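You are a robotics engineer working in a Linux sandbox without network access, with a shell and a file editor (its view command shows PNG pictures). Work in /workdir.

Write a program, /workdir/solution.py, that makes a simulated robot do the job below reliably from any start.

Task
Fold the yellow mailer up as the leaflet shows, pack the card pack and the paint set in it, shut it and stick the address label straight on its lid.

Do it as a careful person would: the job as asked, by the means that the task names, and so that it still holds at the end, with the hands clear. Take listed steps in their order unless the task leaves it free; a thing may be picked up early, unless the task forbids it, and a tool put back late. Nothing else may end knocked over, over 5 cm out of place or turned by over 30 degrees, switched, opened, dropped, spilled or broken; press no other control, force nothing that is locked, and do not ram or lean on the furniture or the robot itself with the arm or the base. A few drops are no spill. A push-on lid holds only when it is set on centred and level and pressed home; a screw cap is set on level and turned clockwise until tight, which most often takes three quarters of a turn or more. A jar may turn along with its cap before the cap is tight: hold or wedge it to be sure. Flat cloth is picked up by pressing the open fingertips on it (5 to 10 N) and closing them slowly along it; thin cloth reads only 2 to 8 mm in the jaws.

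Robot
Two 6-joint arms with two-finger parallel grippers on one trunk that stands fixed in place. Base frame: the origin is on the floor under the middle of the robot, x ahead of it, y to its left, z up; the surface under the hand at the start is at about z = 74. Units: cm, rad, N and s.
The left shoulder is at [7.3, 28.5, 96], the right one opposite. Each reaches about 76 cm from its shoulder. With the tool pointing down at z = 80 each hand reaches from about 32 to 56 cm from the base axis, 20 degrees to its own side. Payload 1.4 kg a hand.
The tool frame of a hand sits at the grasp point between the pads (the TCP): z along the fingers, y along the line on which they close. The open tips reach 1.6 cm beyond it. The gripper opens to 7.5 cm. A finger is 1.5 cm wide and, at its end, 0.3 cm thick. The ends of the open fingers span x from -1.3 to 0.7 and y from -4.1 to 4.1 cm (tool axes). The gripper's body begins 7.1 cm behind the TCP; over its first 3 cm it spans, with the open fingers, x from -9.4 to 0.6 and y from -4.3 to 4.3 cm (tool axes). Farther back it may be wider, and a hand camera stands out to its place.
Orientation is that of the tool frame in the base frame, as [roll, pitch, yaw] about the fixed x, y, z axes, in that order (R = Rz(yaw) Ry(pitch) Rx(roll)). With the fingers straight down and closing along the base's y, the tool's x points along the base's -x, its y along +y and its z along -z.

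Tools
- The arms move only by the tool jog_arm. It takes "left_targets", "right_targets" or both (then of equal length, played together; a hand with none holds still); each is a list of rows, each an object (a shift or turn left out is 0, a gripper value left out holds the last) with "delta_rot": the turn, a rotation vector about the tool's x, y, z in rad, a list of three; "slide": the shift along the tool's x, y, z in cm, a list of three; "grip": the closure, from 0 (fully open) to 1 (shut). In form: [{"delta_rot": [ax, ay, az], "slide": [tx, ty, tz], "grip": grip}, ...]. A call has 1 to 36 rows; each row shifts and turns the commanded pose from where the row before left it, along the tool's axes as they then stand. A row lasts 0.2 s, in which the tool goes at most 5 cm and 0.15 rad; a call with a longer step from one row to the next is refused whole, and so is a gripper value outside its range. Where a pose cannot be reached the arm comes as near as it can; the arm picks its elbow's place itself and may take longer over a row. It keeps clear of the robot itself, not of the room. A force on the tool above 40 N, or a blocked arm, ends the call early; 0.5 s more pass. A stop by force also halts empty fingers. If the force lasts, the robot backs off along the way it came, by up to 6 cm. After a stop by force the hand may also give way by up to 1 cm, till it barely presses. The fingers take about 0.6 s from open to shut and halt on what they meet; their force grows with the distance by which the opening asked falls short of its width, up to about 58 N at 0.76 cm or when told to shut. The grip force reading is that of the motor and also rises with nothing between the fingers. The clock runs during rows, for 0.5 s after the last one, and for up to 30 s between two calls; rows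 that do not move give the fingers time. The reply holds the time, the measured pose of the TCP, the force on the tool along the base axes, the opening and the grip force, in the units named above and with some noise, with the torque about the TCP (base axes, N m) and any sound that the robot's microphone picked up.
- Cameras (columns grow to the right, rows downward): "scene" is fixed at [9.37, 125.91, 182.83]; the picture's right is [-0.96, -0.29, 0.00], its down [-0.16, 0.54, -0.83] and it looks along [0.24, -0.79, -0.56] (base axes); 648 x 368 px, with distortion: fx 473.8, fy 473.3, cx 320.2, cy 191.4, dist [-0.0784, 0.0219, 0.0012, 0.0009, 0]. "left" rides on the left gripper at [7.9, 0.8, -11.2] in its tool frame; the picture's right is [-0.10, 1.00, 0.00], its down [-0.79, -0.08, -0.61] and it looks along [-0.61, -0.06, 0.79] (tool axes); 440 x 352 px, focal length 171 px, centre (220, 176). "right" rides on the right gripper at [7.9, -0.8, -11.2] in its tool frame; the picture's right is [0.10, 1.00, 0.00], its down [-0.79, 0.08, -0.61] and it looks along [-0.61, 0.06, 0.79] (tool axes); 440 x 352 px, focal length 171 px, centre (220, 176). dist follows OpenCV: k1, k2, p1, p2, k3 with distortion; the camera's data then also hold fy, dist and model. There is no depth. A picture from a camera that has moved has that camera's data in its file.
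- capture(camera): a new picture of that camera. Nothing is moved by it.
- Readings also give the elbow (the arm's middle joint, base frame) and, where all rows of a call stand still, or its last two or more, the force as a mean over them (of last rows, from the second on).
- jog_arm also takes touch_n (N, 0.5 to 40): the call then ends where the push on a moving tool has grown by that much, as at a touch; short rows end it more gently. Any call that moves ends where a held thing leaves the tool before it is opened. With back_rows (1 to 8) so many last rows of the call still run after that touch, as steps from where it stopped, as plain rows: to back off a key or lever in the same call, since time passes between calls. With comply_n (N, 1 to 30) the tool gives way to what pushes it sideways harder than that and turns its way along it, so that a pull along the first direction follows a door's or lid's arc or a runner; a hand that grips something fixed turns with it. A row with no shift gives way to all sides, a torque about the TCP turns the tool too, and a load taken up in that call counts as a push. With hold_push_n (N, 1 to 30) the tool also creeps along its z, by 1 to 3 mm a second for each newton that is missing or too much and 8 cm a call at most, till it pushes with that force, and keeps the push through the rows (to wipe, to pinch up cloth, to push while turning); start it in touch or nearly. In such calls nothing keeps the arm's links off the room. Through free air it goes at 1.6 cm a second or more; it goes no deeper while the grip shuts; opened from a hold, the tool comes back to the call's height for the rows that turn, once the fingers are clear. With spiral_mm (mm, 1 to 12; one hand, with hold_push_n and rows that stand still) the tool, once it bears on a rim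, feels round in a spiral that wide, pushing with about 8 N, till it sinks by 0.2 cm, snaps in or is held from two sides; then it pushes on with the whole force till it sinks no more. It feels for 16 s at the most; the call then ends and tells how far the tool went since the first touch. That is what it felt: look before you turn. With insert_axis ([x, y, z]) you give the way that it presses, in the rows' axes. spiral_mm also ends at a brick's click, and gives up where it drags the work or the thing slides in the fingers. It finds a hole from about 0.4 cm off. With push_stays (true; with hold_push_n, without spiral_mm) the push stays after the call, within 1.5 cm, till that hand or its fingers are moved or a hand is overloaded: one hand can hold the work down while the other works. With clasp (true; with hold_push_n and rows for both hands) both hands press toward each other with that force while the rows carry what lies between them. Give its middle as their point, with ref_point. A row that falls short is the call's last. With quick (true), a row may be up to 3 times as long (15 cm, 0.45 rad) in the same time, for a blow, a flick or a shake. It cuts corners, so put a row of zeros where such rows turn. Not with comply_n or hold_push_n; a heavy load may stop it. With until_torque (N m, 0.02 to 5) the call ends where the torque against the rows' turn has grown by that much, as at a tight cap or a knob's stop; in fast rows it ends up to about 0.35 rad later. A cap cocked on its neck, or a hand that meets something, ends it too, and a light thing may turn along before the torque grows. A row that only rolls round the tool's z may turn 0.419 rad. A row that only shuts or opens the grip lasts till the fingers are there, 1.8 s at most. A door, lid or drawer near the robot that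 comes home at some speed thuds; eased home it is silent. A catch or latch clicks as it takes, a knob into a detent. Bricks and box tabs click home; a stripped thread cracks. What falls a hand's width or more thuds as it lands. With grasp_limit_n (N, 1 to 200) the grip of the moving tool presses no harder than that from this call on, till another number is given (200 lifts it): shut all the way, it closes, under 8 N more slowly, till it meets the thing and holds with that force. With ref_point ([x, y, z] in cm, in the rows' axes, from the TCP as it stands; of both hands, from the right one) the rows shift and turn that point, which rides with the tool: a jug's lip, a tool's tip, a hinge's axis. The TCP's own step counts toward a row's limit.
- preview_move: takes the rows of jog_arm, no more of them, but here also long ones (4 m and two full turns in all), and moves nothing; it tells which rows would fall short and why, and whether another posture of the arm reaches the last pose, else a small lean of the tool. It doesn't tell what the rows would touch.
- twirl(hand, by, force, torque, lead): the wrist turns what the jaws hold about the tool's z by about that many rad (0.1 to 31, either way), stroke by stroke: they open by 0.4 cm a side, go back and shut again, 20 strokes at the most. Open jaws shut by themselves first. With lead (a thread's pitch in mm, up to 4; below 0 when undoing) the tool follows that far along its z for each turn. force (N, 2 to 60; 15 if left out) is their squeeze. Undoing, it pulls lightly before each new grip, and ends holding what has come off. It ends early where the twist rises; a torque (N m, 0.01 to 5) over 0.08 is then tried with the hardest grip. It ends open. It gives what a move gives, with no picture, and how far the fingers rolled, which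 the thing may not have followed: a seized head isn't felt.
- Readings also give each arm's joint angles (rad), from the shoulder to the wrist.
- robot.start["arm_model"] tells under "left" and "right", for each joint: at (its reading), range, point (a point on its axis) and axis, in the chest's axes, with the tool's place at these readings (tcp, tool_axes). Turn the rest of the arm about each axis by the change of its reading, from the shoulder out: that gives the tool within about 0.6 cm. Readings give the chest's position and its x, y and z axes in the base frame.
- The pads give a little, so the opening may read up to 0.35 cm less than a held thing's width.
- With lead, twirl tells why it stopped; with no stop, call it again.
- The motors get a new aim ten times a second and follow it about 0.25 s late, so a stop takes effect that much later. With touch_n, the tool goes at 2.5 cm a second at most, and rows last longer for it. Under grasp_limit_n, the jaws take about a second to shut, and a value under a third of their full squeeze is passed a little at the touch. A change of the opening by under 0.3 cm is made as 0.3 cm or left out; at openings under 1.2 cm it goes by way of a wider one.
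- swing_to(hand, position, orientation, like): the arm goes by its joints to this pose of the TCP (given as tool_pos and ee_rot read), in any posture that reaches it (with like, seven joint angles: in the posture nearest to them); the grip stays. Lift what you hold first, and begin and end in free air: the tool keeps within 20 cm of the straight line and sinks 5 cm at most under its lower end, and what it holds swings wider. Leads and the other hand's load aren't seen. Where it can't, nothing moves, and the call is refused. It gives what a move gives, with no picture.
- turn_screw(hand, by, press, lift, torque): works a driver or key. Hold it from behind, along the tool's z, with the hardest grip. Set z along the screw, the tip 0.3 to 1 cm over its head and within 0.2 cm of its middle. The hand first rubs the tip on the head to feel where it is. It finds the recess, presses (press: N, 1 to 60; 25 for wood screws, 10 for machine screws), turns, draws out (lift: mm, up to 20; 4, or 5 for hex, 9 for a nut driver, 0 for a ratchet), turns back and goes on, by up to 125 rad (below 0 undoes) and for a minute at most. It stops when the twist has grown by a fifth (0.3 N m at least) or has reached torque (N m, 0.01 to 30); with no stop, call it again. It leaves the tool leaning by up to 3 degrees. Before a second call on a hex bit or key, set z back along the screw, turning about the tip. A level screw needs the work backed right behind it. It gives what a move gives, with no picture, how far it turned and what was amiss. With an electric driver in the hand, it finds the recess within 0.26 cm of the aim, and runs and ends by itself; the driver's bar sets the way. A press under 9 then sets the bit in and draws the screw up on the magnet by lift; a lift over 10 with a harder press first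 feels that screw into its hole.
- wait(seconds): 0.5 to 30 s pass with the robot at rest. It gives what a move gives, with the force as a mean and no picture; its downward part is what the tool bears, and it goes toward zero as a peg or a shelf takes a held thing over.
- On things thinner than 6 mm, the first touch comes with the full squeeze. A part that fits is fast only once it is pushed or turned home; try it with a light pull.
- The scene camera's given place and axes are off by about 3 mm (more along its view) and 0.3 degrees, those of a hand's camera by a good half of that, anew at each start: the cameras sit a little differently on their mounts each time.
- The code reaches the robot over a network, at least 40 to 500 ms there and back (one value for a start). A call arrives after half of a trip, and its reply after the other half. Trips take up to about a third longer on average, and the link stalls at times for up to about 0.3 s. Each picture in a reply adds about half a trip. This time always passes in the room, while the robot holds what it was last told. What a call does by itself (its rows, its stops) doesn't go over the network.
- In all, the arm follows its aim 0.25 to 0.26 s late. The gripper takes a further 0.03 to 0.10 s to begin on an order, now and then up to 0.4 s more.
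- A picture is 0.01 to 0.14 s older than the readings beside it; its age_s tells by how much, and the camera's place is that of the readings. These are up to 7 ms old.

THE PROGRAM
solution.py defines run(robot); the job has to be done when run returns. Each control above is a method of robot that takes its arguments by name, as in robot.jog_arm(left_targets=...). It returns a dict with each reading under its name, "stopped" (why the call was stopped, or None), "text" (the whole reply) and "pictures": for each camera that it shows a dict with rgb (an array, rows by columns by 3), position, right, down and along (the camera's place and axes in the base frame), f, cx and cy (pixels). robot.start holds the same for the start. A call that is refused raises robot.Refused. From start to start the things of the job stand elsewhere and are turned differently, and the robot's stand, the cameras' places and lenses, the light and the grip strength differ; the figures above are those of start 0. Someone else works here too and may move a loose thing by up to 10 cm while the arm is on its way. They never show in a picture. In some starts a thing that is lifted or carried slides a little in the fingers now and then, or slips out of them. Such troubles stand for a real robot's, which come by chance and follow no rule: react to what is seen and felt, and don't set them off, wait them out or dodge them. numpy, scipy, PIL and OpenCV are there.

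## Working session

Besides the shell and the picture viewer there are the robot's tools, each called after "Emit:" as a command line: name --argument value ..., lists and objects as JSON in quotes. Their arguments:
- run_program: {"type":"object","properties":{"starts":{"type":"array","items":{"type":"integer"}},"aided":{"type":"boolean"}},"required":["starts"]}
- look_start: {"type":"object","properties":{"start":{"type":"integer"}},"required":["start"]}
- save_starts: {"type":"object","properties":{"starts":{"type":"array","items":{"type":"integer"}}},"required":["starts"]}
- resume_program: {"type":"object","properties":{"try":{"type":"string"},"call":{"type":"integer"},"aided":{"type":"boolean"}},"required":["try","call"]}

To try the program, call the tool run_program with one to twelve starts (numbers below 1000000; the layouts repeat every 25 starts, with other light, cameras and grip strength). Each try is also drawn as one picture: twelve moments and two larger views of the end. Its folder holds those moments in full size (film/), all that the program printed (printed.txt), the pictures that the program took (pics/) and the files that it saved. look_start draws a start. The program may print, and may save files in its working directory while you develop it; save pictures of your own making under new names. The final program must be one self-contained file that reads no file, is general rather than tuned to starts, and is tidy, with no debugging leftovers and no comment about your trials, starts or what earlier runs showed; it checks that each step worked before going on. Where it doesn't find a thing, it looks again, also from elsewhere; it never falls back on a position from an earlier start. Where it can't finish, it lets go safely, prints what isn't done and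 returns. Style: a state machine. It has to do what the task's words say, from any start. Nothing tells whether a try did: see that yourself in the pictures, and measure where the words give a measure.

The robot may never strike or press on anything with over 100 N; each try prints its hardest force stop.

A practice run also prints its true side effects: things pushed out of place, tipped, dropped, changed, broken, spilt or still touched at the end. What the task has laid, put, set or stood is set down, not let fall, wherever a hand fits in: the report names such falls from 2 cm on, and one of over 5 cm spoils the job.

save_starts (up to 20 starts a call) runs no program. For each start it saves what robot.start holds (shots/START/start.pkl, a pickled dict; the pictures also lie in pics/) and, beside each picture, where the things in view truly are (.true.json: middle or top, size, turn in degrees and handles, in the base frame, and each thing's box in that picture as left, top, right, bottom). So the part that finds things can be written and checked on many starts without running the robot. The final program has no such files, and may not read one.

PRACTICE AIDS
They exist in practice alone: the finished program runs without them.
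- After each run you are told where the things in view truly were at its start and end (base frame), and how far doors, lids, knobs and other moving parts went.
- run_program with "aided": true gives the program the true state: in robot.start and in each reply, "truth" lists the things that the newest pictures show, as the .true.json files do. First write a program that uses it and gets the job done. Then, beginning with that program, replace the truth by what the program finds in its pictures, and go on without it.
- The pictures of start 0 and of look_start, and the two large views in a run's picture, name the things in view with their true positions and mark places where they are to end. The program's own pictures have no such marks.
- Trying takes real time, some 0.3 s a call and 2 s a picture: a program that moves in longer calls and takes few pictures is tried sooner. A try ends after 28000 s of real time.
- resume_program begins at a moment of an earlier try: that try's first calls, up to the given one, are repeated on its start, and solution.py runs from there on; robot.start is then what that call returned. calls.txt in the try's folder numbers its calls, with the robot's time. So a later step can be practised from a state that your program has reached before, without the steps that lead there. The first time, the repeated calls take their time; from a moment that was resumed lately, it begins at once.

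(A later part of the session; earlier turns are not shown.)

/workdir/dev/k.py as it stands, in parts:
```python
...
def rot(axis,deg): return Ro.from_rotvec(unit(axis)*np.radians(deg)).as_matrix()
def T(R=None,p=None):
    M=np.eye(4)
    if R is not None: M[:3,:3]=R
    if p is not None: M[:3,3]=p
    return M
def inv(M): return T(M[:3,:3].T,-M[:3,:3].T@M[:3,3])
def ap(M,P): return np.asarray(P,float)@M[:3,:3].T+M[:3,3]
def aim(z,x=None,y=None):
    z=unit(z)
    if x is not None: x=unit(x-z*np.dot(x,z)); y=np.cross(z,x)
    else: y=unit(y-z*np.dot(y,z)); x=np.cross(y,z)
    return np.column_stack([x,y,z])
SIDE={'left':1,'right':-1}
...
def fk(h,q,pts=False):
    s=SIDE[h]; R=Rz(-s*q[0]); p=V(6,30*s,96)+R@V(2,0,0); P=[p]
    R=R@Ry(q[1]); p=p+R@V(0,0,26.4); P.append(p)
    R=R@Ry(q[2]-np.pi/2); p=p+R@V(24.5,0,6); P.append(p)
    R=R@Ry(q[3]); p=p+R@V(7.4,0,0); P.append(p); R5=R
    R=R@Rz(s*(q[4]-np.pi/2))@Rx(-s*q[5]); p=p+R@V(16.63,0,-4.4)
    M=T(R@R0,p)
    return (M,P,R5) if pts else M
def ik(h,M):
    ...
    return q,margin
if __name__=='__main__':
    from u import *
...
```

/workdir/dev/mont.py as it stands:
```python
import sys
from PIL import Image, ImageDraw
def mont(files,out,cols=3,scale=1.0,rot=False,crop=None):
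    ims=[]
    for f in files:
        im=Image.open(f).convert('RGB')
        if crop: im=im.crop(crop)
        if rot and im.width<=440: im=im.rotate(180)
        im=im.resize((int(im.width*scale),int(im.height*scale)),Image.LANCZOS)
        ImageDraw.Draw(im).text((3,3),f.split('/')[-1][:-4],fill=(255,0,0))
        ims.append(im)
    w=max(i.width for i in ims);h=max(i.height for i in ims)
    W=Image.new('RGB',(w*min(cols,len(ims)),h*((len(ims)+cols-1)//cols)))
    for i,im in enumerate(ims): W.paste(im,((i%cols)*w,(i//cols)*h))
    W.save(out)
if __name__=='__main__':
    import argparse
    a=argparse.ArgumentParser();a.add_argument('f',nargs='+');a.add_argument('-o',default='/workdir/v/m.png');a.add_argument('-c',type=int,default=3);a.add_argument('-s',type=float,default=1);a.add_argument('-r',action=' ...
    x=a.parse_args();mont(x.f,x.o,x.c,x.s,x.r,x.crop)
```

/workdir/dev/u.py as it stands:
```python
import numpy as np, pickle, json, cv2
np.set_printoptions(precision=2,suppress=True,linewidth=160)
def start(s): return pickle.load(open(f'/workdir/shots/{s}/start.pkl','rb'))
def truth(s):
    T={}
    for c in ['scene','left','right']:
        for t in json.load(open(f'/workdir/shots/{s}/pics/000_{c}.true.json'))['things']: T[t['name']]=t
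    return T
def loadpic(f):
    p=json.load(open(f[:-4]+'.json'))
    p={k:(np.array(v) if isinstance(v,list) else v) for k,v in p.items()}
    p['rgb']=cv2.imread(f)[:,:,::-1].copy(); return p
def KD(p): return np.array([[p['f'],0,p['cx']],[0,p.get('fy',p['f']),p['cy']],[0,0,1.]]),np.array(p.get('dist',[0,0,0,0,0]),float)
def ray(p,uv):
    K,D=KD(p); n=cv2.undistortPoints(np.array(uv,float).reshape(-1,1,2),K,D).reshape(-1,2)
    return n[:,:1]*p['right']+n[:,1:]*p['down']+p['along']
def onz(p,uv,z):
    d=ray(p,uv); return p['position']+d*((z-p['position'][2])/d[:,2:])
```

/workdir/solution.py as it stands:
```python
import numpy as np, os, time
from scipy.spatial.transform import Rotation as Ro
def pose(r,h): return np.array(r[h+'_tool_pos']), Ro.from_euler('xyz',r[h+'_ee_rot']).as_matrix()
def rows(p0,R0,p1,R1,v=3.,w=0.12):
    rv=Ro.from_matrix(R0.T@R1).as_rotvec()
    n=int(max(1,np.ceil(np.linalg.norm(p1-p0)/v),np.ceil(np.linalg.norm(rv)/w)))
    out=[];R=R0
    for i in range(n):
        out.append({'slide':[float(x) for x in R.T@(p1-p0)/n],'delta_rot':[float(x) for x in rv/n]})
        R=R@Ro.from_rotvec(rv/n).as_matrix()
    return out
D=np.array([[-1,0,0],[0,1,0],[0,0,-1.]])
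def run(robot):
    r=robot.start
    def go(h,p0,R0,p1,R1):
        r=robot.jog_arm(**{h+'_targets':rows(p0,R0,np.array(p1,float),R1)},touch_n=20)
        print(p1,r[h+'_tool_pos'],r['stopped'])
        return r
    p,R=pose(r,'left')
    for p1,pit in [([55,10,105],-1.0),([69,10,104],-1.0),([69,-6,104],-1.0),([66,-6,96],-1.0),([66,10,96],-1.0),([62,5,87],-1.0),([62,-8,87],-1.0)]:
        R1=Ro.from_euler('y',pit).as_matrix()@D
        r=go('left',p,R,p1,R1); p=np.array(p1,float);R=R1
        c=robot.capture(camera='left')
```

```bash
cd /workdir/dev && cat > b.py <<'E'
import pickle
np.set_printoptions(precision=2,suppress=True,linewidth=160)
DOWN=aim(-Z,x=-X)
def lerp(A,B,t):
    rv=Ro.from_matrix(A[:3,:3].T@B[:3,:3]).as_rotvec()
    return T(A[:3,:3]@Ro.from_rotvec(rv*t).as_matrix(),A[:3,3]*(1-t)+B[:3,3]*t)
def gap(A,B): return np.linalg.norm(A[:3,3]-B[:3,3]),Ro.from_matrix(A[:3,:3].T@B[:3,:3]).magnitude()
class Bot:
    def __init__(s,robot):
        s.robot=robot; s.r=robot.start; s.log=[]; s.n=0
        if 'left_tool_pos' not in s.r: s.r=robot.wait(seconds=0.5)
        s.cmd={h:s.read(h) for h in SIDE}; s.grip={h:None for h in SIDE}; s.truth={}
    def read(s,h): return T(Ro.from_euler('xyz',s.r[h+'_ee_rot']).as_matrix(),s.r[h+'_tool_pos'])
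    def q(s,h): return np.delete(s.r[h+'_joint angles'],2)
    def play(s,paths,grips={},say=True,**kw):
        n=max(len(p) for p in paths.values())
        for i in range(0,n,36):
            a={}
            for h,p in paths.items():
                p=(list(p)+[p[-1]]*n)[i:min(n,i+36)]; rows=[]
                for M in p:
                    D=inv(s.cmd[h])@M; s.cmd[h]=M
                    rows.append({'slide':D[:3,3].tolist(),'delta_rot':Ro.from_matrix(D[:3,:3]).as_rotvec().tolist()})
                    if grips.get(h) is not None: rows[-1]['grip']=float(grips[h])
                a[h+'_targets']=rows
            s.r=s.robot.jog_arm(**a,**kw)
            extra=[l for l in s.r['text'].split('\n') if not l.startswith(('left','right','chest','time','truth')) or 'short' in l]
            if say:
                for h in paths: print(' t%.1f %s at'%(s.r['time'],h[0]),s.read(h)[:3,3],'err',s.read(h)[:3,3]-s.cmd[h][:3,3],'%.1fdeg'%np.degrees(gap(s.read(h),s.cmd[h])[1]),'F',s.r[h+'_wrist_force'],'o',s.r[h+'_opening'],s.r['stopped'] or '',*extra)
            if s.r['stopped'] or 'short' in s.r['text']:
                for h in paths: s.cmd[h]=s.read(h)
                return s.r
        return s.r
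    def line(s,h,*goals,v=3.,w=0.12):
        out=[];A=s.cmd[h]
        for B in goals:
            d,a=gap(A,B); n=int(max(1,np.ceil(d/v),np.ceil(a/w)))
            out+=[lerp(A,B,(i+1)/n) for i in range(n)];A=B
        m=min(ik(h,M)[1] for M in out)
        if m<0: print('  !! ik margin',h,m,ik(h,out[-1])[0])
        return out
    def go(s,h,*goals,grip=None,v=3.,w=0.12,**kw): return s.play({h:s.line(h,*goals,v=v,w=w)},{h:grip},**kw)
    def jgo(s,goals,grips={},**kw):
        paths={}
        for h,B in goals.items():
            q0=ik(h,s.cmd[h])[0];q1,m=ik(h,B)
            if m<0: print('  !! ik margin',h,m,q1)
            n=1
            while True:
                p=[fk(h,q0+(q1-q0)*i/n) for i in range(n+1)]
                g=np.array([gap(a,b) for a,b in zip(p,p[1:])])
                if g[:,0].max()<4 and g[:,1].max()<0.14: break
                n+=1
            paths[h]=p[1:]
        return s.play(paths,grips,**kw)
    def cap(s,c,tag=''):
        r=s.robot.capture(camera=c); p=r['pictures'][c]
        for t in r.get('truth',[]): s.truth[t['name']]=t
        s.log.append(dict(cam=c,tag=tag,pic=p,r={k:v for k,v in s.r.items() if k not in('pictures',)},truth=r.get('truth'),cmd=dict(s.cmd)))
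        pickle.dump(s.log,open('log.pkl','wb'))
        s.seen=r.get('truth',[])
        return p
    def angles(s):
        print('   angles',{t['name'][14:]:t['now'] for t in s.seen if 'now' in t and abs(t['now'])>0.4},[(t['centre'],t['yaw'],t['tilt']) for t in s.seen if t['name']=='yellow mailer'])
    def box(s):
        for t in s.r.get('truth',[]): s.truth[t['name']]=t
        t=s.truth['yellow mailer']; return T(rot(Z,t['yaw']),[*t['centre'][:2],74])
E
cat > mk.sh <<'E'
#!/bin/bash
cd /workdir/dev
(sed '/^if __name__/,$d' k.py; cat b.py; cat "$@") > /workdir/solution.py
python3 -c "import ast;ast.parse(open('/workdir/solution.py').read())"
E
chmod +x mk.sh
cat > e1.py <<'E'
def run(robot):
    b=Bot(robot); B=b.box()
    b.jgo({'right':T(DOWN,[25,-45,100])})
    for p,pit in [([36,0,92],30),([46,0,88],20),([50,0,84],25),([38,12,86],20),([38,-10,86],20),([58,0,84],25),([36,0,82],10),([40,-8,80],20)]:
        b.jgo({'left':T(rot(Y,-pit)@DOWN@rot(Z,0),p)}); b.cap('left','blank')
    b.cap('scene')
    b.jgo({'left':T(DOWN,[32,14,100])})
    # look at the left gripper with the right camera
    Rr=aim(Y,x=-Z)
    for g,yaw in [(0,0),(0,-90),(0,-135),(0,45),(1,0),(1,-90)]:
        b.jgo({'left':T(rot(Z,yaw)@DOWN,[36,6,92]),'right':T(aim([0.25,1,0],x=-Z),[34,-6,103])},{'left':g}); b.cap('right','grip')
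        if yaw==0: b.cap('left','self')
E
./mk.sh e1.py; python3 - <<'E'
import sys; sys.path.insert(0,'/workdir/dev')
from k import *
DOWN=aim(-Z,x=-X)
for p,pit in [([36,0,92],30),([46,0,88],20),([50,0,84],25),([38,12,86],20),([38,-10,86],20),([58,0,84],25),([36,0,82],10),([40,-8,80],20)]: print(ik('left',T(rot(Y,-pit)@DOWN,p)))
for yaw in [0,-90,-135,45]: print(ik('left',T(rot(Z,yaw)@DOWN,[36,6,92])))
print(ik('right',T(aim([0.25,1,0],x=-Z),[34,-6,103])))
E
```

```text
(array([0.86638912, 0.38981863, 1.61608686, 0.77789722, 1.96167157,
       0.79482456]), np.float64(0.7581027838931085))
(array([0.66261151, 0.83363487, 1.036869  , 0.99164714, 1.78278371,
       0.63268828]), np.float64(0.4039834474125371))
(array([0.63216037, 0.93451412, 1.02886613, 0.81839445, 1.82318792,
       0.58601948]), np.float64(0.3960132714341782))
(array([0.53391942, 0.32307326, 1.93213932, 0.58275515, 1.74574528,
       0.50708719]), np.float64(0.9532448537749345))
(array([0.92018383, 0.94987084, 0.90078104, 1.07396389, 1.84642285,
       0.88997446]), np.float64(0.2789125058011116))
(array([0.54974175, 1.35032195, 0.24017101, 1.17266258, 1.79343519,
       0.50693381]), np.float64(-0.2368783941618055))
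(array([0.76187942, 0.70869747, 1.49104311, 0.81495796, 1.69095153,
       0.75423652]), np.float64(0.7210420426508317))
(array([0.86406297, 0.97682016, 1.09237814, 0.84030801, 1.83392408,
       0.83321524]), np.float64(0.46135418839860237))
(array([0.60916347, 0.59456402, 1.28939747, 1.25763116, 1.57079633,
       0.60916347]), np.float64(0.2783688362962562))
(array([ 0.75800775,  0.56727813,  1.33240688,  1.24190764,  1.57079633,
       -0.81278857]), np.float64(0.29409235639574294))
(array([ 0.78951925,  0.44045595,  1.52375536,  1.17738134,  1.57079633,
       -1.56667525]), np.float64(0.3586186625650787))
(array([0.56280549, 0.47852757, 1.46782728, 1.19523781, 1.57079633,
       1.34820365]), np.float64(0.3407621937451164))
(array([ 0.31714913, -0.1816341 ,  2.60820905, -0.85577863,  0.56212779,
        0.        ]), np.float64(0.44579094659136453))
```

```bash
cd /workdir/dev && sed -i 's/(\[58,0,84\],25)/([56,0,84],35)/; s/\[34,-6,103\]/[34,-9,102]/' e1.py && ./mk.sh e1.py
```

```text
(no output)
```

Emit:
run_program --starts '[1]' --aided true

```text
start 1: the program ran to its end; ended at 39 s after 33 calls; force stops 0; side effects: none; picture: runs/005_start1/film.png
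truly, at the start (base frame, cm): yellow mailer middle [36.7, 1.4, 74.1], turned -88.0 degrees; card pack middle [44.5, -31.8, 76.0], turned -172.0 degrees; yellow mailer inside top [37.1, 1.4, 74.3], turned -88.0 degrees; paint set middle [45.1, -41.8, 76.0], turned -179.0 degrees; address label middle [42.7, 30.3, 81.5], turned -73.0 degrees; yellow mailer left front ear middle [27.6, 12.8, 74.1], turned to -0.0 degrees (shut 90.0, open 0.0); yellow mailer left outer wall middle [36.4, 13.8, 74.1], turned to -0.0 degrees (shut 90.0, open 0.0); yellow mailer left wall top middle [36.3, 17.2, 74.1], turned to 0.0 degrees (shut 90.0, open 0.0); yellow mailer front wall middle [27.8, 1.2, 74.1], turned to 0.0 degrees (shut 90.0, open 0.0); yellow mailer left inner wall middle [36.2, 20.5, 74.1], turned to 0.0 degrees (shut 90.0, open 0.0); yellow mailer left back ear middle [45.2, 13.3, 74.1], turned to 0.0 degrees (shut 90.0, open 0.0); yellow mailer back wall middle [45.7, 1.7, 74.1], turned to -0.0 degrees (shut 90.0, open 0.0); yellow mailer right inner wall middle [37.2, -17.7, 74.1], turned to 0.0 degrees (shut 90.0, open 0.0); yellow mailer right wall top middle [37.1, -14.3, 74.1], turned to 0.0 degrees (shut 90.0, open 0.0); yellow mailer right front ear middle [28.2, -10.4, 74.1], turned to -0.0 degrees (shut 90.0, open 0.0); yellow mailer right outer wall middle [37.1, -11.0, 74.1], turned to -0.0 degrees (shut 90.0, open 0.0)
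truly, at the end (base frame, cm): yellow mailer middle [36.7, 1.4, 74.1], turned -88.0 degrees; card pack middle [44.5, -31.8, 76.0], turned -172.0 degrees; yellow mailer inside top [37.1, 1.4, 74.3], turned -88.0 degrees; paint set middle [45.1, -41.8, 76.0], turned -179.0 degrees; address label middle [42.7, 30.3, 81.5], turned -73.0 degrees; yellow mailer left outer wall middle [36.4, 13.8, 74.1], turned to -0.0 degrees (shut 90.0, open 0.0); yellow mailer front wall middle [27.8, 1.2, 74.1], turned to 0.0 degrees (shut 90.0, open 0.0); yellow mailer left front ear middle [27.6, 12.8, 74.1], turned to -0.0 degrees (shut 90.0, open 0.0); yellow mailer back wall middle [45.7, 1.7, 74.1], turned to -0.0 degrees (shut 90.0, open 0.0); yellow mailer left wall top middle [36.3, 17.2, 74.1], turned to 0.0 degrees (shut 90.0, open 0.0); yellow mailer left back ear middle [45.2, 13.3, 74.1], turned to 0.0 degrees (shut 90.0, open 0.0); yellow mailer left inner wall middle [36.2, 20.5, 74.1], turned to 0.0 degrees (shut 90.0, open 0.0); yellow mailer right outer wall middle [37.1, -11.0, 74.1], turned to -0.0 degrees (shut 90.0, open 0.0); yellow mailer right front ear middle [28.2, -10.4, 74.1], turned to -0.0 degrees (shut 90.0, open 0.0); yellow mailer right back ear middle [45.8, -9.9, 74.1], turned to 0.0 degrees (shut 90.0, open 0.0); yellow mailer lid middle [54.5, 1.9, 74.1], turned to -0.0 degrees (shut 90.0, open 0.0)
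truly, parts that move: yellow mailer left front ear turns from 90 (shut) to 0 (open) degrees: -0 at the start, -0 to -0 on the way, -0 at the end; yellow mailer left outer wall turns from 90 (shut) to 0 (open) degrees: -0 at the start, -0 to -0 on the way, -0 at the end; yellow mailer left wall top turns from 90 (shut) to 0 (open) degrees: 0 at the start, 0 to 0 on the way, 0 at the end; yellow mailer front wall turns from 90 (shut) to 0 (open) degrees: 0 at the start, 0 to 0 on the way, 0 at the end; yellow mailer left inner wall turns from 90 (shut) to 0 (open) degrees: 0 at the start, 0 to 0 on the way, 0 at the end; yellow mailer left back ear turns from 90 (shut) to 0 (open) degrees: 0 at the start, 0 to 0 on the way, 0 at the end; yellow mailer back wall turns from 90 (shut) to 0 (open) degrees: -0 at the start, -0 to -0 on the way, -0 at the end; yellow mailer right inner wall turns from 90 (shut) to 0 (open) degrees: 0 at the start, 0 to 0 on the way, 0 at the end
 t1.8 r at [ 24.7  -45.07  99.91] err [-0.3  -0.07 -0.09] 0.5deg F [1.9, -1.0, 0.8] o 7.5 
 t3.2 l at [35.94  0.1  92.49] err [-0.06  0.1   0.49] 0.4deg F [-1.1, 1.4, -0.2] o 7.5 
 t4.7 l at [45.9   0.26 88.27] err [-0.1   0.26  0.27] 0.5deg F [-3.7, 2.6, -1.0] o 7.5 
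 t5.9 l at [49.63  0.06 84.23] err [-0.37  0.06  0.23] 0.5deg F [-4.1, 2.4, 0.3] o 7.5 
 t7.8 l at [38.46 11.88 85.82] err [ 0.46 -0.12 -0.18] 0.6deg F [3.1, -2.5, -0.1] o 7.5 
 t9.8 l at [38.03 -9.69 86.35] err [0.03 0.31 0.35] 0.6deg F [-3.5, 5.1, -0.6] o 7.5 
 t11.9 l at [56.06 -0.02 84.83] err [ 0.06 -0.02  0.83] 0.5deg F [-5.8, 2.8, -0.5] o 7.5 
 t14.0 l at [36.07  0.11 81.82] err [ 0.07  0.11 -0.18] 0.4deg F [3.7, -3.0, -1.1] o 7.5 
 t15.5 l at [40.03 -7.98 80.36] err [0.03 0.02 0.36] 0.5deg F [-3.7, 5.1, 0.7] o 7.5 
 t18.2 l at [ 32.46  13.82 100.05] err [ 0.46 -0.18  0.05] 0.4deg F [2.4, -1.5, 0.5] o 7.5 
 t22.0 l at [36.02  6.38 92.41] err [0.02 0.38 0.41] 0.5deg F [-1.6, 1.9, 0.2] o 7.5 
 t22.0 r at [ 34.33  -9.04 101.73] err [ 0.33 -0.04 -0.27] 0.5deg F [0.2, 0.2, 0.9] o 7.5 
 t25.5 l at [36.15  6.22 91.69] err [ 0.15  0.22 -0.31] 0.7deg F [3.4, -2.5, 1.3] o 7.5 
 t25.5 r at [ 34.31  -9.03 101.74] err [ 0.31 -0.03 -0.26] 0.4deg F [1.7, 0.2, 0.4] o 7.5 
 t27.6 l at [36.06  6.17 91.74] err [ 0.06  0.17 -0.26] 0.7deg F [-1.3, 1.1, -1.3] o 7.5 
 t27.6 r at [ 34.3   -9.03 101.74] err [ 0.3  -0.03 -0.26] 0.5deg F [1.3, 0.0, 0.6] o 7.5 
 t33.0 l at [35.71  6.02 92.16] err [-0.29  0.02  0.16] 0.3deg F [-1.9, 0.7, 0.3] o 7.5 
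 t33.0 r at [ 34.28  -9.02 101.72] err [ 0.28 -0.02 -0.28] 0.5deg F [1.3, 0.7, -0.1] o 7.5 
 t35.1 l at [36.    6.1  92.11] err [0.   0.1  0.11] 0.8deg F [-4.4, 3.1, -1.0] o 0.0 
 t35.1 r at [ 34.26  -9.04 101.71] err [ 0.26 -0.04 -0.29] 0.4deg F [1.2, 0.7, 0.4] o 7.5 
 t38.6 l at [36.17  6.1  91.72] err [ 0.17  0.1  -0.28] 1.0deg F [2.6, -2.2, -0.3] o 0.0 
 t38.6 r at [ 34.25  -9.03 101.71] err [ 0.25 -0.03 -0.29] 0.5deg F [0.2, 1.7, 0.0] o 7.5
```

```bash
cd /workdir && ls runs/005_start1/pics/*.png | tr '\n' ' ' && python3 dev/mont.py $(ls runs/005_start1/pics/*_left.png | sed -n 2,9p) -r -s 1.1 -c 4 -o v/a.png && python3 dev/mont.py $(ls runs/005_start1/pics/*_right.png | tail -6) -r -s 1.5 -o v/b.png
```

```text
runs/005_start1/pics/000_left.png runs/005_start1/pics/000_right.png runs/005_start1/pics/000_scene.png runs/005_start1/pics/003_left.png runs/005_start1/pics/005_left.png runs/005_start1/pics/008_left.png runs/005_start1/pics/010_left.png runs/005_start1/pics/012_left.png runs/005_start1/pics/015_left.png runs/005_start1/pics/017_left.png runs/005_start1/pics/019_left.png runs/005_start1/pics/020_scene.png runs/005_start1/pics/024_right.png runs/005_start1/pics/025_left.png runs/005_start1/pics/027_right.png runs/005_start1/pics/030_right.png runs/005_start1/pics/033_right.png runs/005_start1/pics/035_right.png runs/005_start1/pics/036_left.png runs/005_start1/pics/039_right.png 
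```

View /workdir/v/a.png

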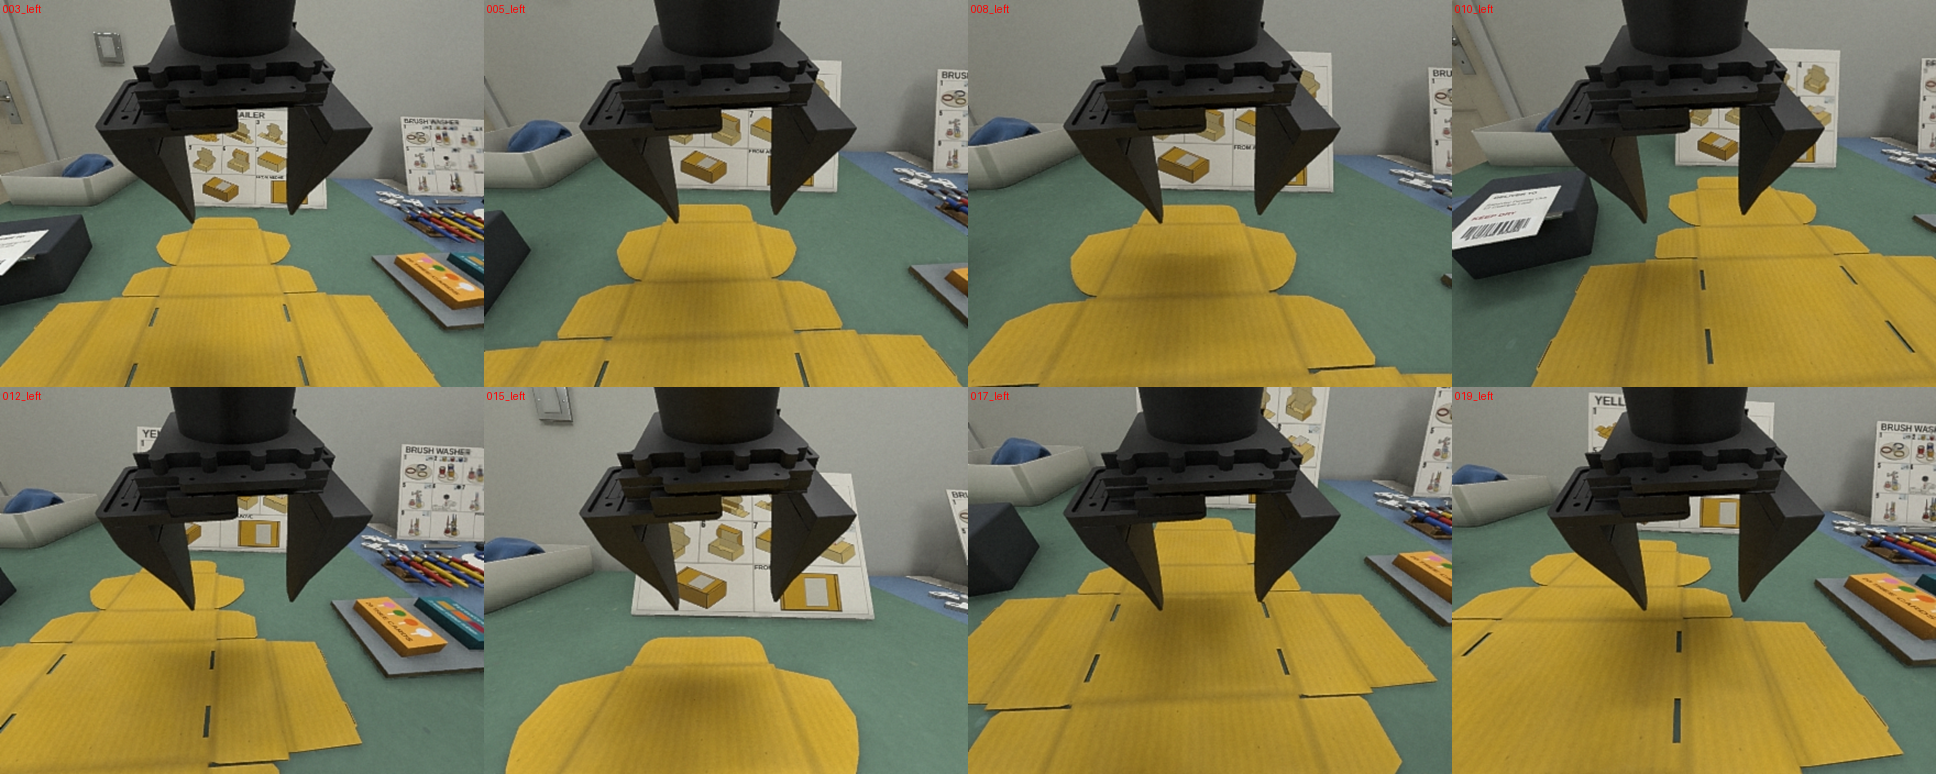

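View /workdir/v/b.png

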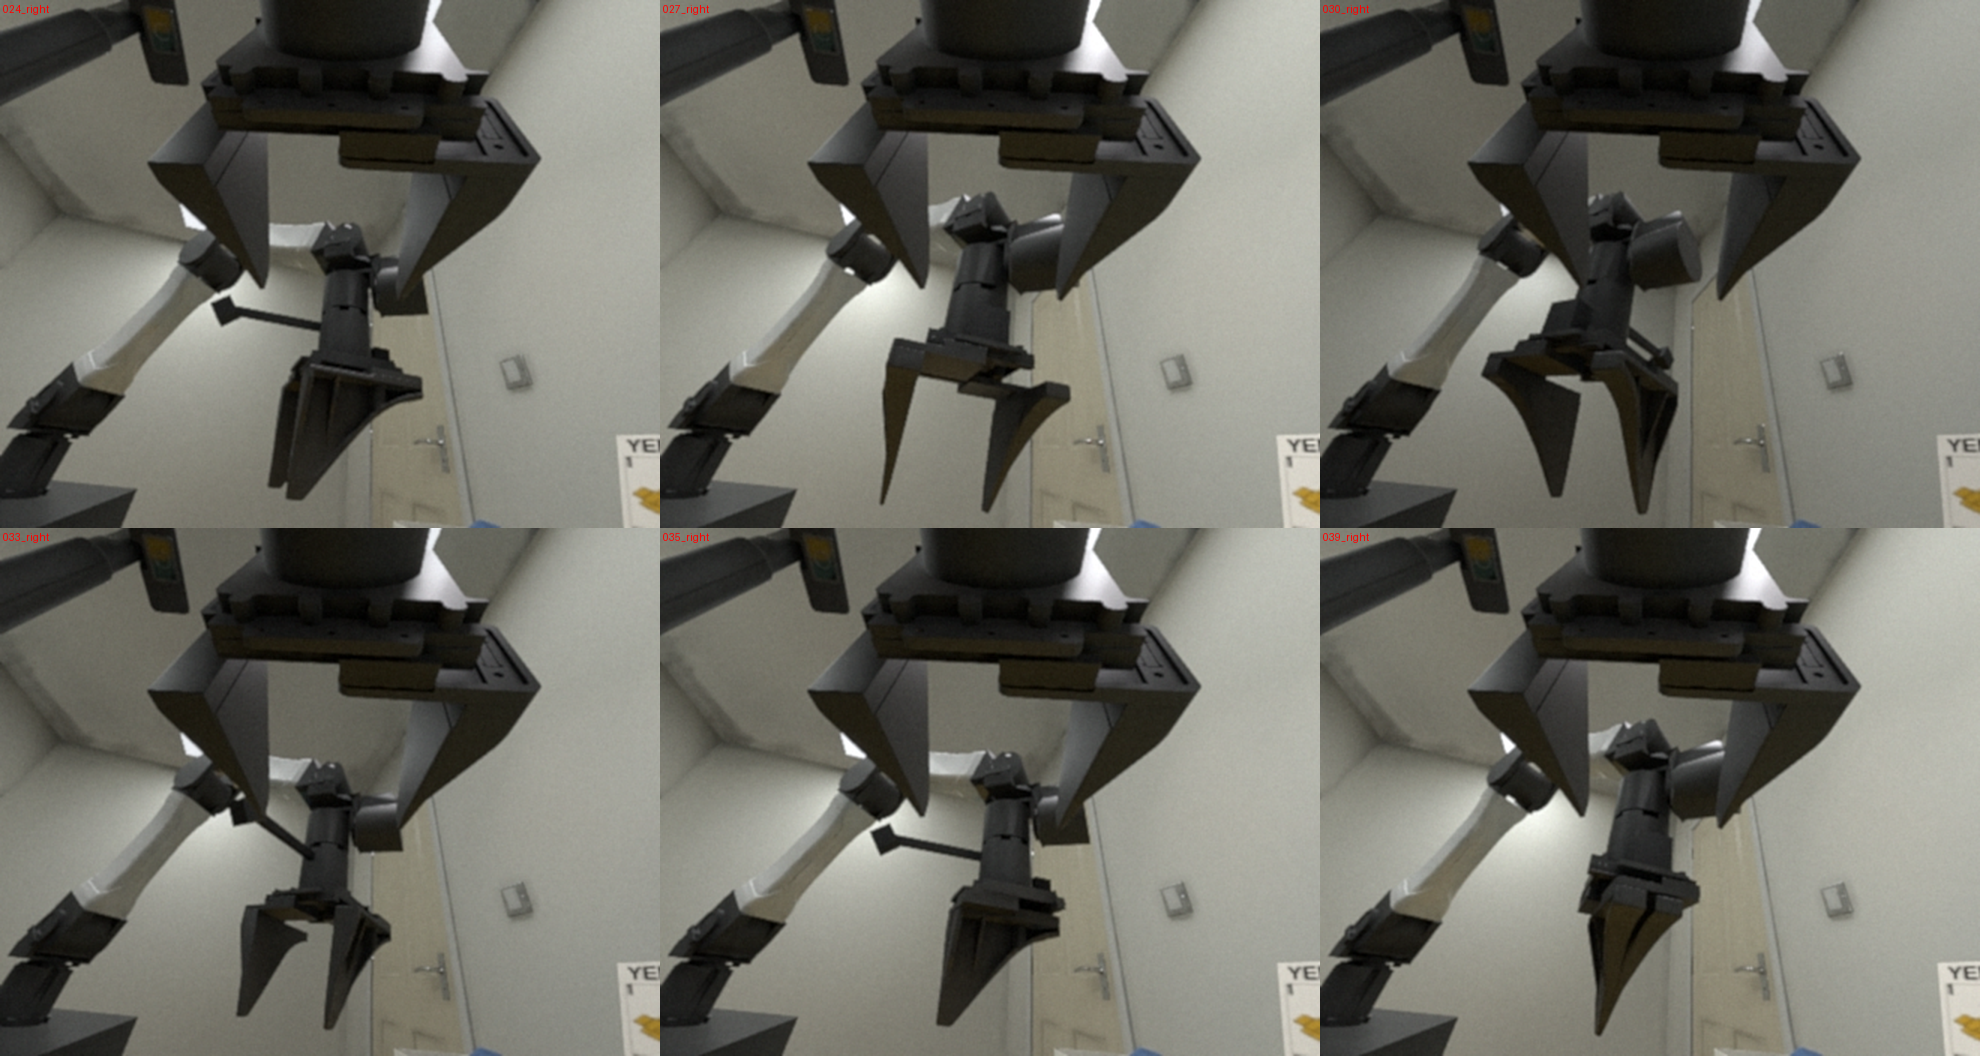

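```bash
cd /workdir/dev && cat > rect.py <<'E'
from u import *
from k import *
def camT(p): return T(np.column_stack([p['right'],p['down'],p['along']]),p['position'])
def proj(p,P,C=None):
    C=camT(p) if C is None else C
    Q=ap(inv(C),P); K,D=KD(p); x=Q[...,0]/Q[...,2];y=Q[...,1]/Q[...,2]; r=x*x+y*y
    k=1+D[0]*r+D[1]*r*r+D[4]*r**3
    xd=x*k+2*D[2]*x*y+D[3]*(r+2*x*x); yd=y*k+D[2]*(r+2*y*y)+2*D[3]*x*y
    return np.stack([K[0,0]*xd+K[0,2],K[1,1]*yd+K[1,2]],-1)
def rect(p,B,C=None,s=30,z=0.3,ext=(-24,24,-14,31)):
    gx,gy=np.meshgrid(np.arange(ext[0],ext[1],1/s),np.arange(ext[3],ext[2],-1/s))
    P=ap(B,np.stack([gx,gy,gx*0+z],-1)); uv=proj(p,P,C).astype(np.float32)
    return cv2.remap(p['rgb'],uv[...,0],uv[...,1],cv2.INTER_CUBIC)
def grid(im,s=30,ext=(-24,24,-14,31),step=2):
    im=im.copy()
    for x in range(ext[0],ext[1],step):
        for y in range(ext[2],ext[3],step):
            cv2.circle(im,(int((x-ext[0])*s),int((ext[3]-y)*s)),1,(0,0,255),-1)
        cv2.putText(im,str(x),(int((x-ext[0])*s)-8,12),0,0.4,(255,255,255))
    for y in range(ext[2],ext[3],step): cv2.putText(im,str(y),(0,int((ext[3]-y)*s)+4),0,0.4,(255,255,255))
    return im
def boxT(t): return T(rot(Z,t['yaw']),[*t['centre'][:2],74])
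if __name__=='__main__':
    # align several scene views on each other and take the median
    ims=[]
    for s in [2,3,7,12,13,14,18,20,23,9,6]:
        ims.append(rect(start(s)['pictures']['scene'],boxT(truth(s)['yellow mailer'])))
    def yel(i): i=i.astype(np.float32); return np.clip(((i[...,0]-i[...,2])/(i.sum(-1)+30)-0.1)*5,0,1)
    ref=yel(ims[6]); out=[]
    for im in ims:
        W=np.eye(2,3,dtype=np.float32)
        _,W=cv2.findTransformECC(cv2.GaussianBlur(ref,(0,0),6),cv2.GaussianBlur(yel(im),(0,0),6),W,cv2.MOTION_EUCLIDEAN)
        print(W[:,2]/30); a=cv2.warpAffine(im,W,im.shape[1::-1],flags=cv2.INTER_LINEAR+cv2.WARP_INVERSE_MAP).astype(float)
        out.append(a*200/np.median(a[900:950,700:740,0]))
    cv2.imwrite('/workdir/v/m.png',grid(np.clip(np.median(out,0),0,255).astype(np.uint8))[:,:,::-1])
E
python3 rect.py; cd ..; python3 dev/mont.py runs/005_start1/pics/025_left.png runs/005_start1/pics/036_left.png --crop 60 120 380 300 -s 4 -c 1 -o v/a.png
```

```text
[ 0.93 -0.63]
[1.21 0.35]
[ 0.66 -0.17]
[0.93 0.09]
[ 0.19 -0.03]
[0.73 0.78]
[-0.  0.]
[0.88 0.1 ]
[ 0.79 -0.21]
[0.87 0.28]
[ 0.24 -0.26]
```

View /workdir/v/m.png

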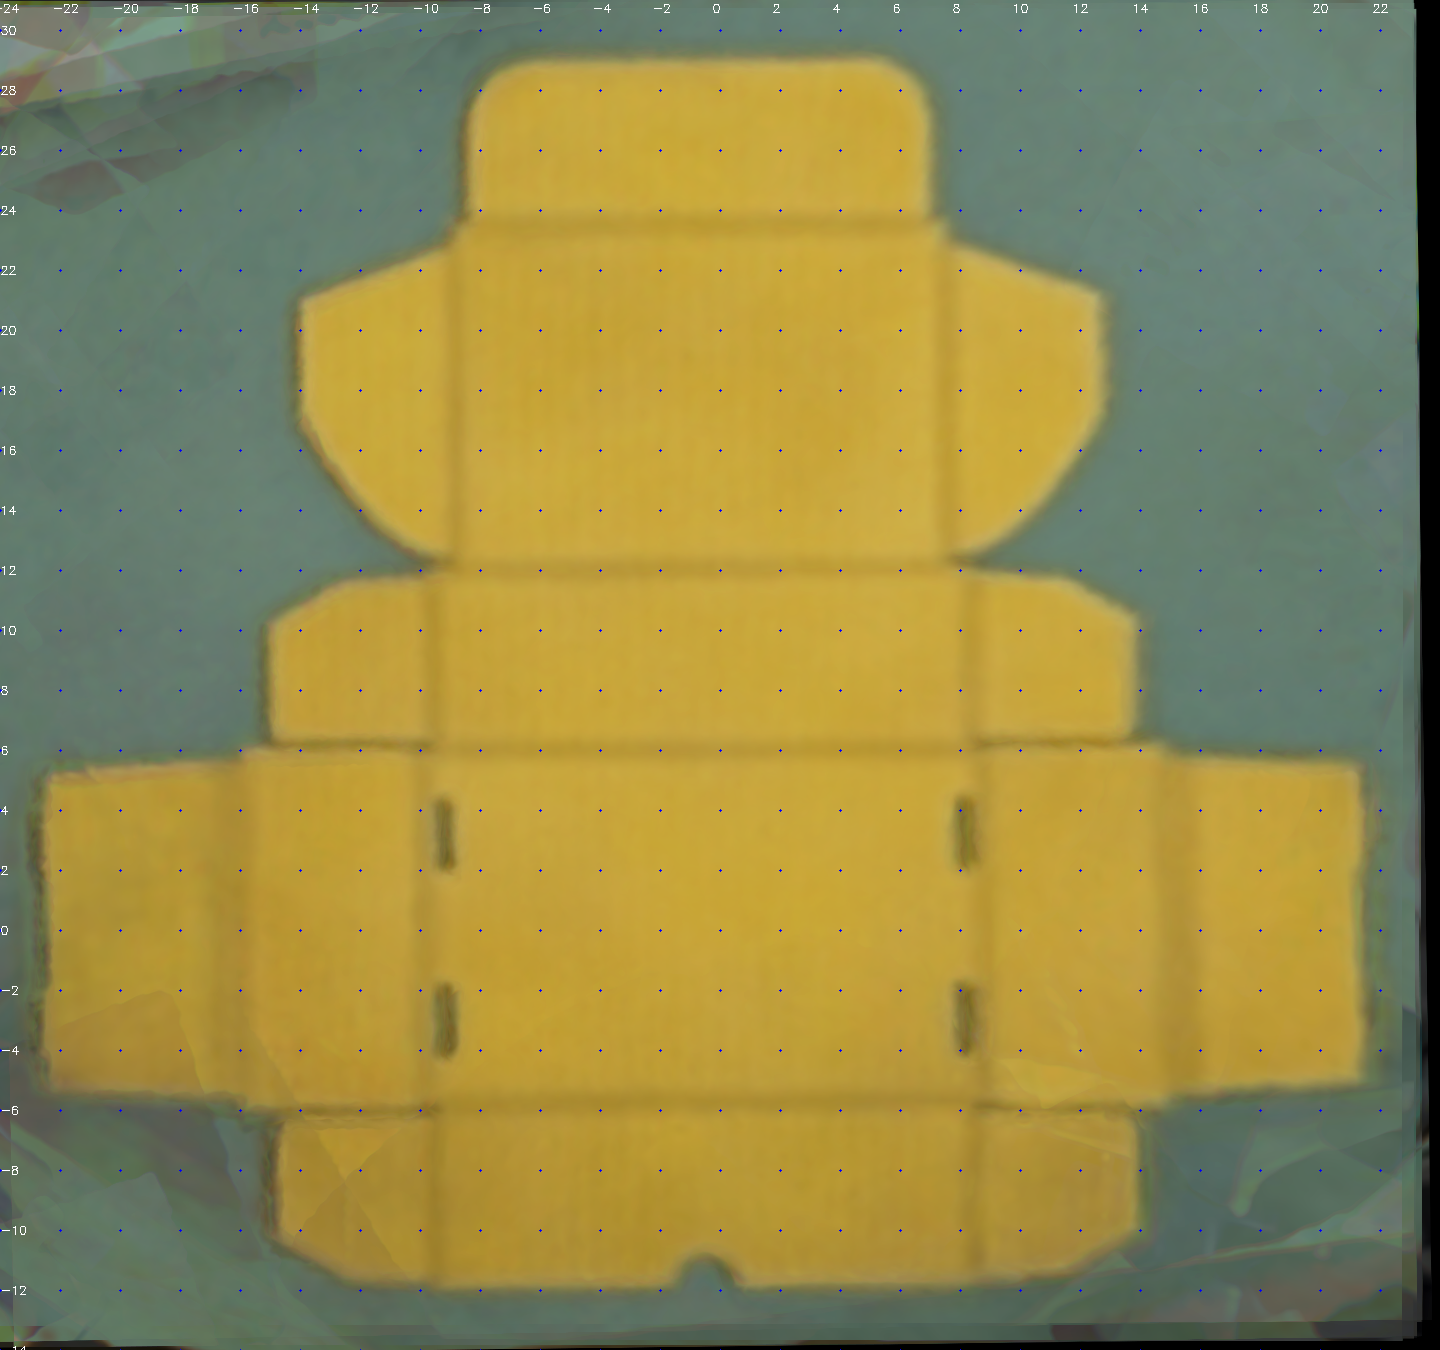

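View /workdir/v/a.png

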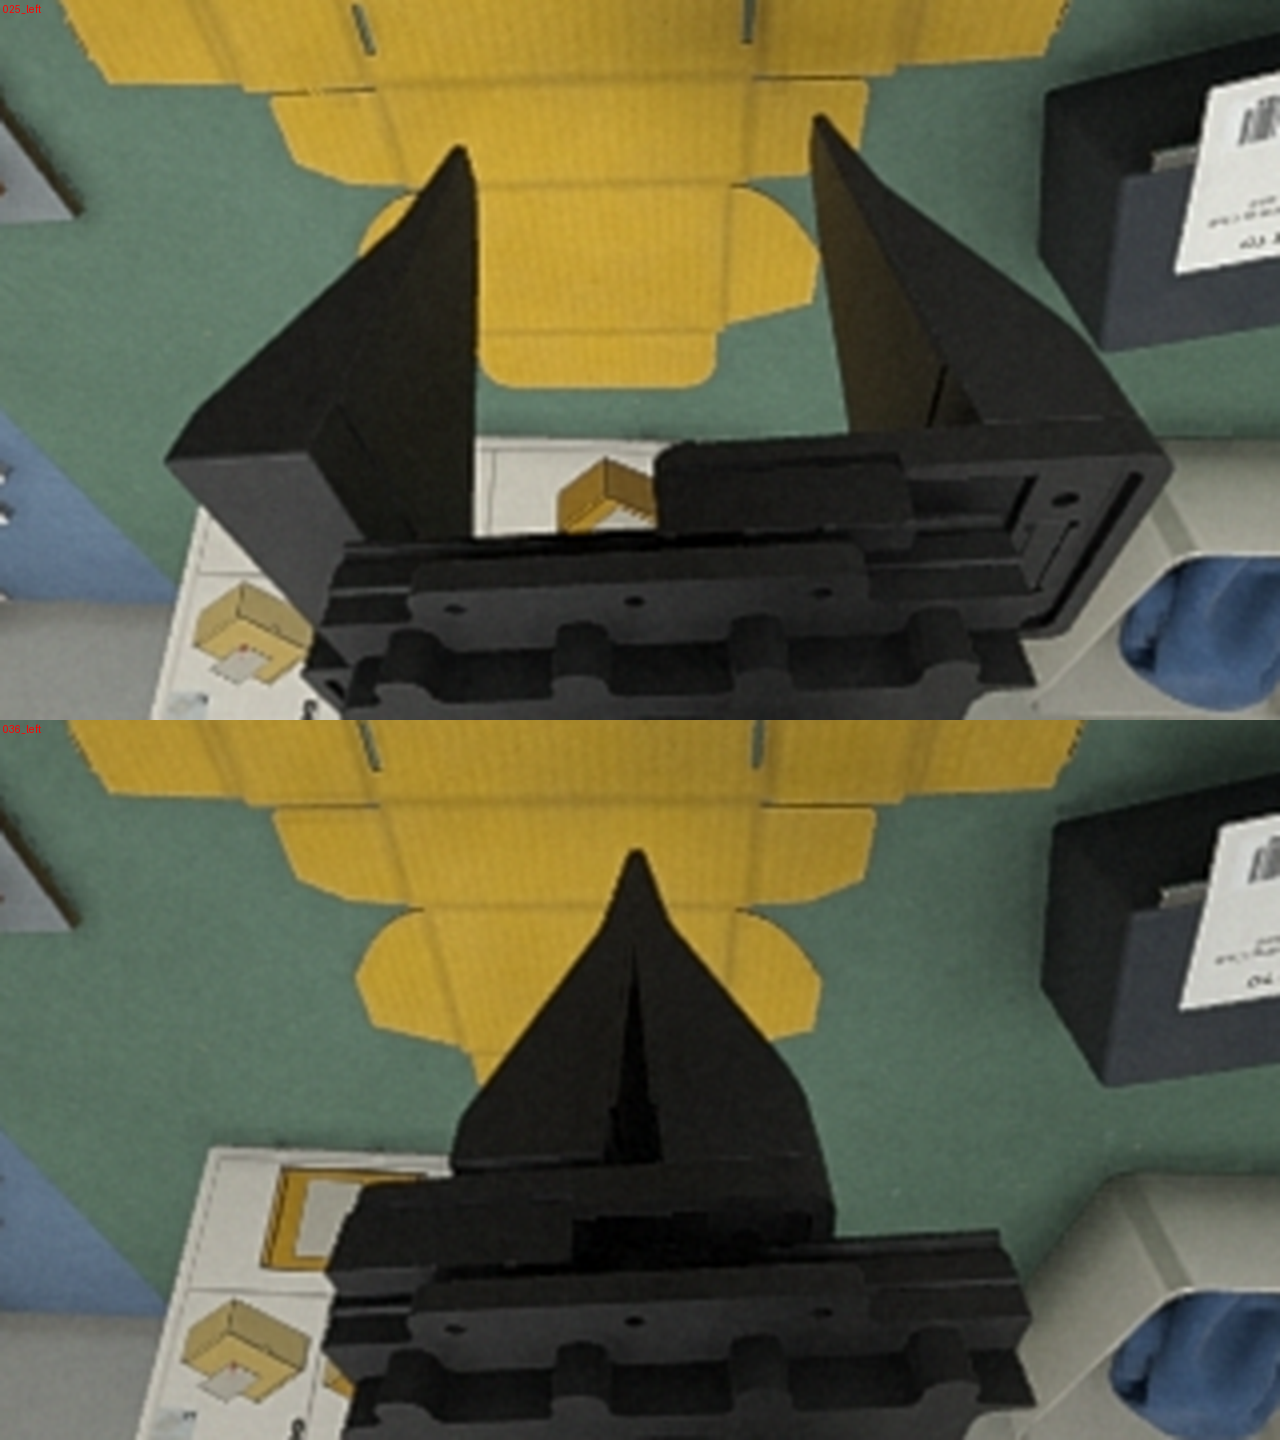

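```bash
cd /workdir/dev && cat > flat.py <<'E'
from rect import *
from scipy.optimize import least_squares
from scipy.ndimage import map_coordinates
HALF=[(0,-10.95),(0.55,-11.1),(0.95,-11.5),(1.1,-11.95),(9,-11.95),(9,-11.85),(12.3,-11.65),(14.5,-10.15),(14.5,-5.95),(15.44,-5.95),(15.44,-5.65),(16.1,-5.65),(22,-5.35),(22,5.35),(16.1,5.65),(15.44,5.65),(15.44,5.95),(14.5,5.95),(14.5,10.15),(12.3,11.65),(9,11.85),(8.3,12.05),(9.5,12.6),(11,13.7),(12.4,15.5),(13.4,17.1),(13.45,19),(13.3,21.1),(8.4,22.85),(8.2,23.5),(7.75,23.5),(7.75,27),(7.5,27.9),(6.7,28.65),(5.6,28.95),(0,28.95)]
OUT=np.array(HALF+[(-x,y) for x,y in HALF[-2:0:-1]])
def samples(poly,step=0.4,minlen=1.5):
    P=[];N=[]
    for a,b in zip(poly,np.roll(poly,-1,0)):
        L=np.linalg.norm(b-a)
        if L<minlen: continue
        n=int(L/step); t=(np.arange(n)+.5)/n; t=t[(t*L>0.3)&((1-t)*L>0.3)]
        P+=list(a+np.outer(t,b-a)); N+=[[(b-a)[1]/L,-(b-a)[0]/L]]*len(t)
    return np.array(P),np.array(N)
def yellow(rgb):
    i=rgb.astype(np.float32); return (i[...,0]-i[...,2])/(i.sum(-1)+40)
def dT(x): return T(Ro.from_rotvec(x[:3]).as_matrix(),x[3:6])
def fit(p,B,C,draw=None):
    rgb=p['rgb'].astype(np.float32); Yl=rgb[...,0]-rgb[...,2]; dark=cv2.dilate((rgb.max(-1)<62).astype(np.uint8),np.ones((3,3)))
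    P2,N2=samples(OUT); N3=np.c_[N2,N2[:,0]*0]
    for rng in [25,16,8,4,3,3]:
        c=ap(inv(B),C[:3,3]); near=((c[:2]-P2)*N2).sum(1)>0
        P=ap(B,np.c_[P2,np.where(near,0.15,0.3)]); uv=proj(p,P,C); t3=np.cross(Z,N3)@B[:3,:3].T
        t=proj(p,P+.01*t3,C)-uv; n=np.c_[t[:,1],-t[:,0]]; n/=np.linalg.norm(n,axis=1)[:,None]
        n*=np.sign(((proj(p,P+.01*N3@B[:3,:3].T,C)-uv)*n).sum(1))[:,None]
        s=np.arange(-rng-1.5,rng+1.51,.5); S=uv[:,None]+s[None,:,None]*n[:,None]
        pr=map_coordinates(Yl,[S[...,1],S[...,0]],order=1,cval=np.nan); dk=map_coordinates(dark,[S[...,1],S[...,0]],order=0,cval=1)
        g=np.nan_to_num(pr[:,:-4]-pr[:,4:])*(dk[:,4:]==0); sc=s[2:-2]; i=np.clip(g.argmax(1),1,len(sc)-2); j=np.arange(len(i))
        a,b,c_=g[j,i-1],g[j,i],g[j,i+1]; off=sc[i]+.5*np.clip(.5*(a-c_)/(a-2*b+c_-1e-6),-1,1)
        ok=(b>35)&(ap(inv(C),P)[:,2]>3); E=(uv+off[:,None]*n)[ok]
        f=lambda x:((proj(p,P[ok],C@dT(x))-E)*n[ok]).sum(1)
        r=least_squares(f,np.zeros(6),loss='cauchy',f_scale=max(.4,rng/8),x_scale=[.05]*3+[1]*3); C=C@dT(r.x)
    return C,r.fun,P2[ok],N2[ok],E
if __name__=='__main__':
    log=pickle.load(open('/workdir/runs/005_start1/log.pkl','rb')); B=T(rot(Z,-88.3),[36.7,1.4,74]); ims=[]
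    for L in log:
        if L['cam']!='left': continue
        p=L['pic']; r=L['r']; M=T(Ro.from_euler('xyz',r['left_ee_rot']).as_matrix(),r['left_tool_pos']); Cr=camT(p); mount=inv(M)@Cr
        C,res,_,_,E=fit(p,B,Cr); Mt=C@inv(mount)
        print(M[:3,3],len(res),'med %.2f'%np.median(abs(res)),'dp',Mt[:3,3]-M[:3,3],'rot(base)',np.degrees(Ro.from_matrix(Mt[:3,:3]@M[:3,:3].T).as_rotvec()),mount[:3,3])
        im=rect(p,B,C); cv2.polylines(im,[np.round((OUT-[-24,31])*[30,-30]).astype(np.int32)],True,(255,0,0)); ims.append(im)
    W=ims[6].copy(); W[:600]=ims[2][:600]; W[:330]=ims[5][:330]; W[600:1000,1000:]=ims[7][600:1000,1000:]
    cv2.imwrite('/workdir/v/m.png',grid(W)[:,:,::-1])
    print(mount)
E
python3 flat.py
```

```text
[35.94  0.1  92.49] 178 med 0.11 dp [-0.49 -0.53  0.34] rot(base) [-4.13 -0.29  3.76] [  8.04   0.74 -11.23]
[45.9   0.26 88.27] 141 med 0.18 dp [-0.4  -0.42  0.35] rot(base) [-3.42 -0.7   4.02] [  7.94   0.83 -11.16]
[49.63  0.06 84.23] 119 med 0.11 dp [-0.43 -0.31  0.38] rot(base) [-3.95 -0.62  3.53] [  8.01   0.8  -11.18]
[38.46 11.88 85.82] 151 med 0.11 dp [-0.39 -0.39  0.44] rot(base) [-3.47 -1.22  3.99] [  8.07   0.82 -11.2 ]
[38.03 -9.69 86.35] 150 med 0.13 dp [-0.51 -0.3   0.24] rot(base) [-3.61 -0.02  4.03] [  8.02   0.72 -11.19]
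[56.06 -0.02 84.83] 75 med 0.07 dp [-0.28 -0.41  0.36] rot(base) [-3.74 -0.44  3.75] [  8.04   0.78 -11.21]
[36.07  0.11 81.82] 132 med 0.19 dp [-0.32 -0.36  0.28] rot(base) [-2.73 -0.62  4.67] [  8.03   0.76 -11.17]
[40.03 -7.98 80.36] 143 med 0.11 dp [-0.36 -0.19  0.3 ] rot(base) [-3.65 -0.11  4.03] [  7.98   0.77 -11.17]
[36.02  6.38 92.41] 259 med 0.23 dp [-0.18 -0.32  0.28] rot(base) [-2.09 -1.13  4.97] [  7.94   0.76 -11.16]
[36.    6.1  92.11] 248 med 0.16 dp [-0.18 -0.33  0.31] rot(base) [-2.2  -1.14  5.03] [  7.97   0.77 -11.15]
[[ -0.1   -0.79  -0.61   7.97]
 [  1.    -0.08  -0.06   0.77]
 [  0.    -0.61   0.79 -11.15]
 [  0.     0.     0.     1.  ]]
```

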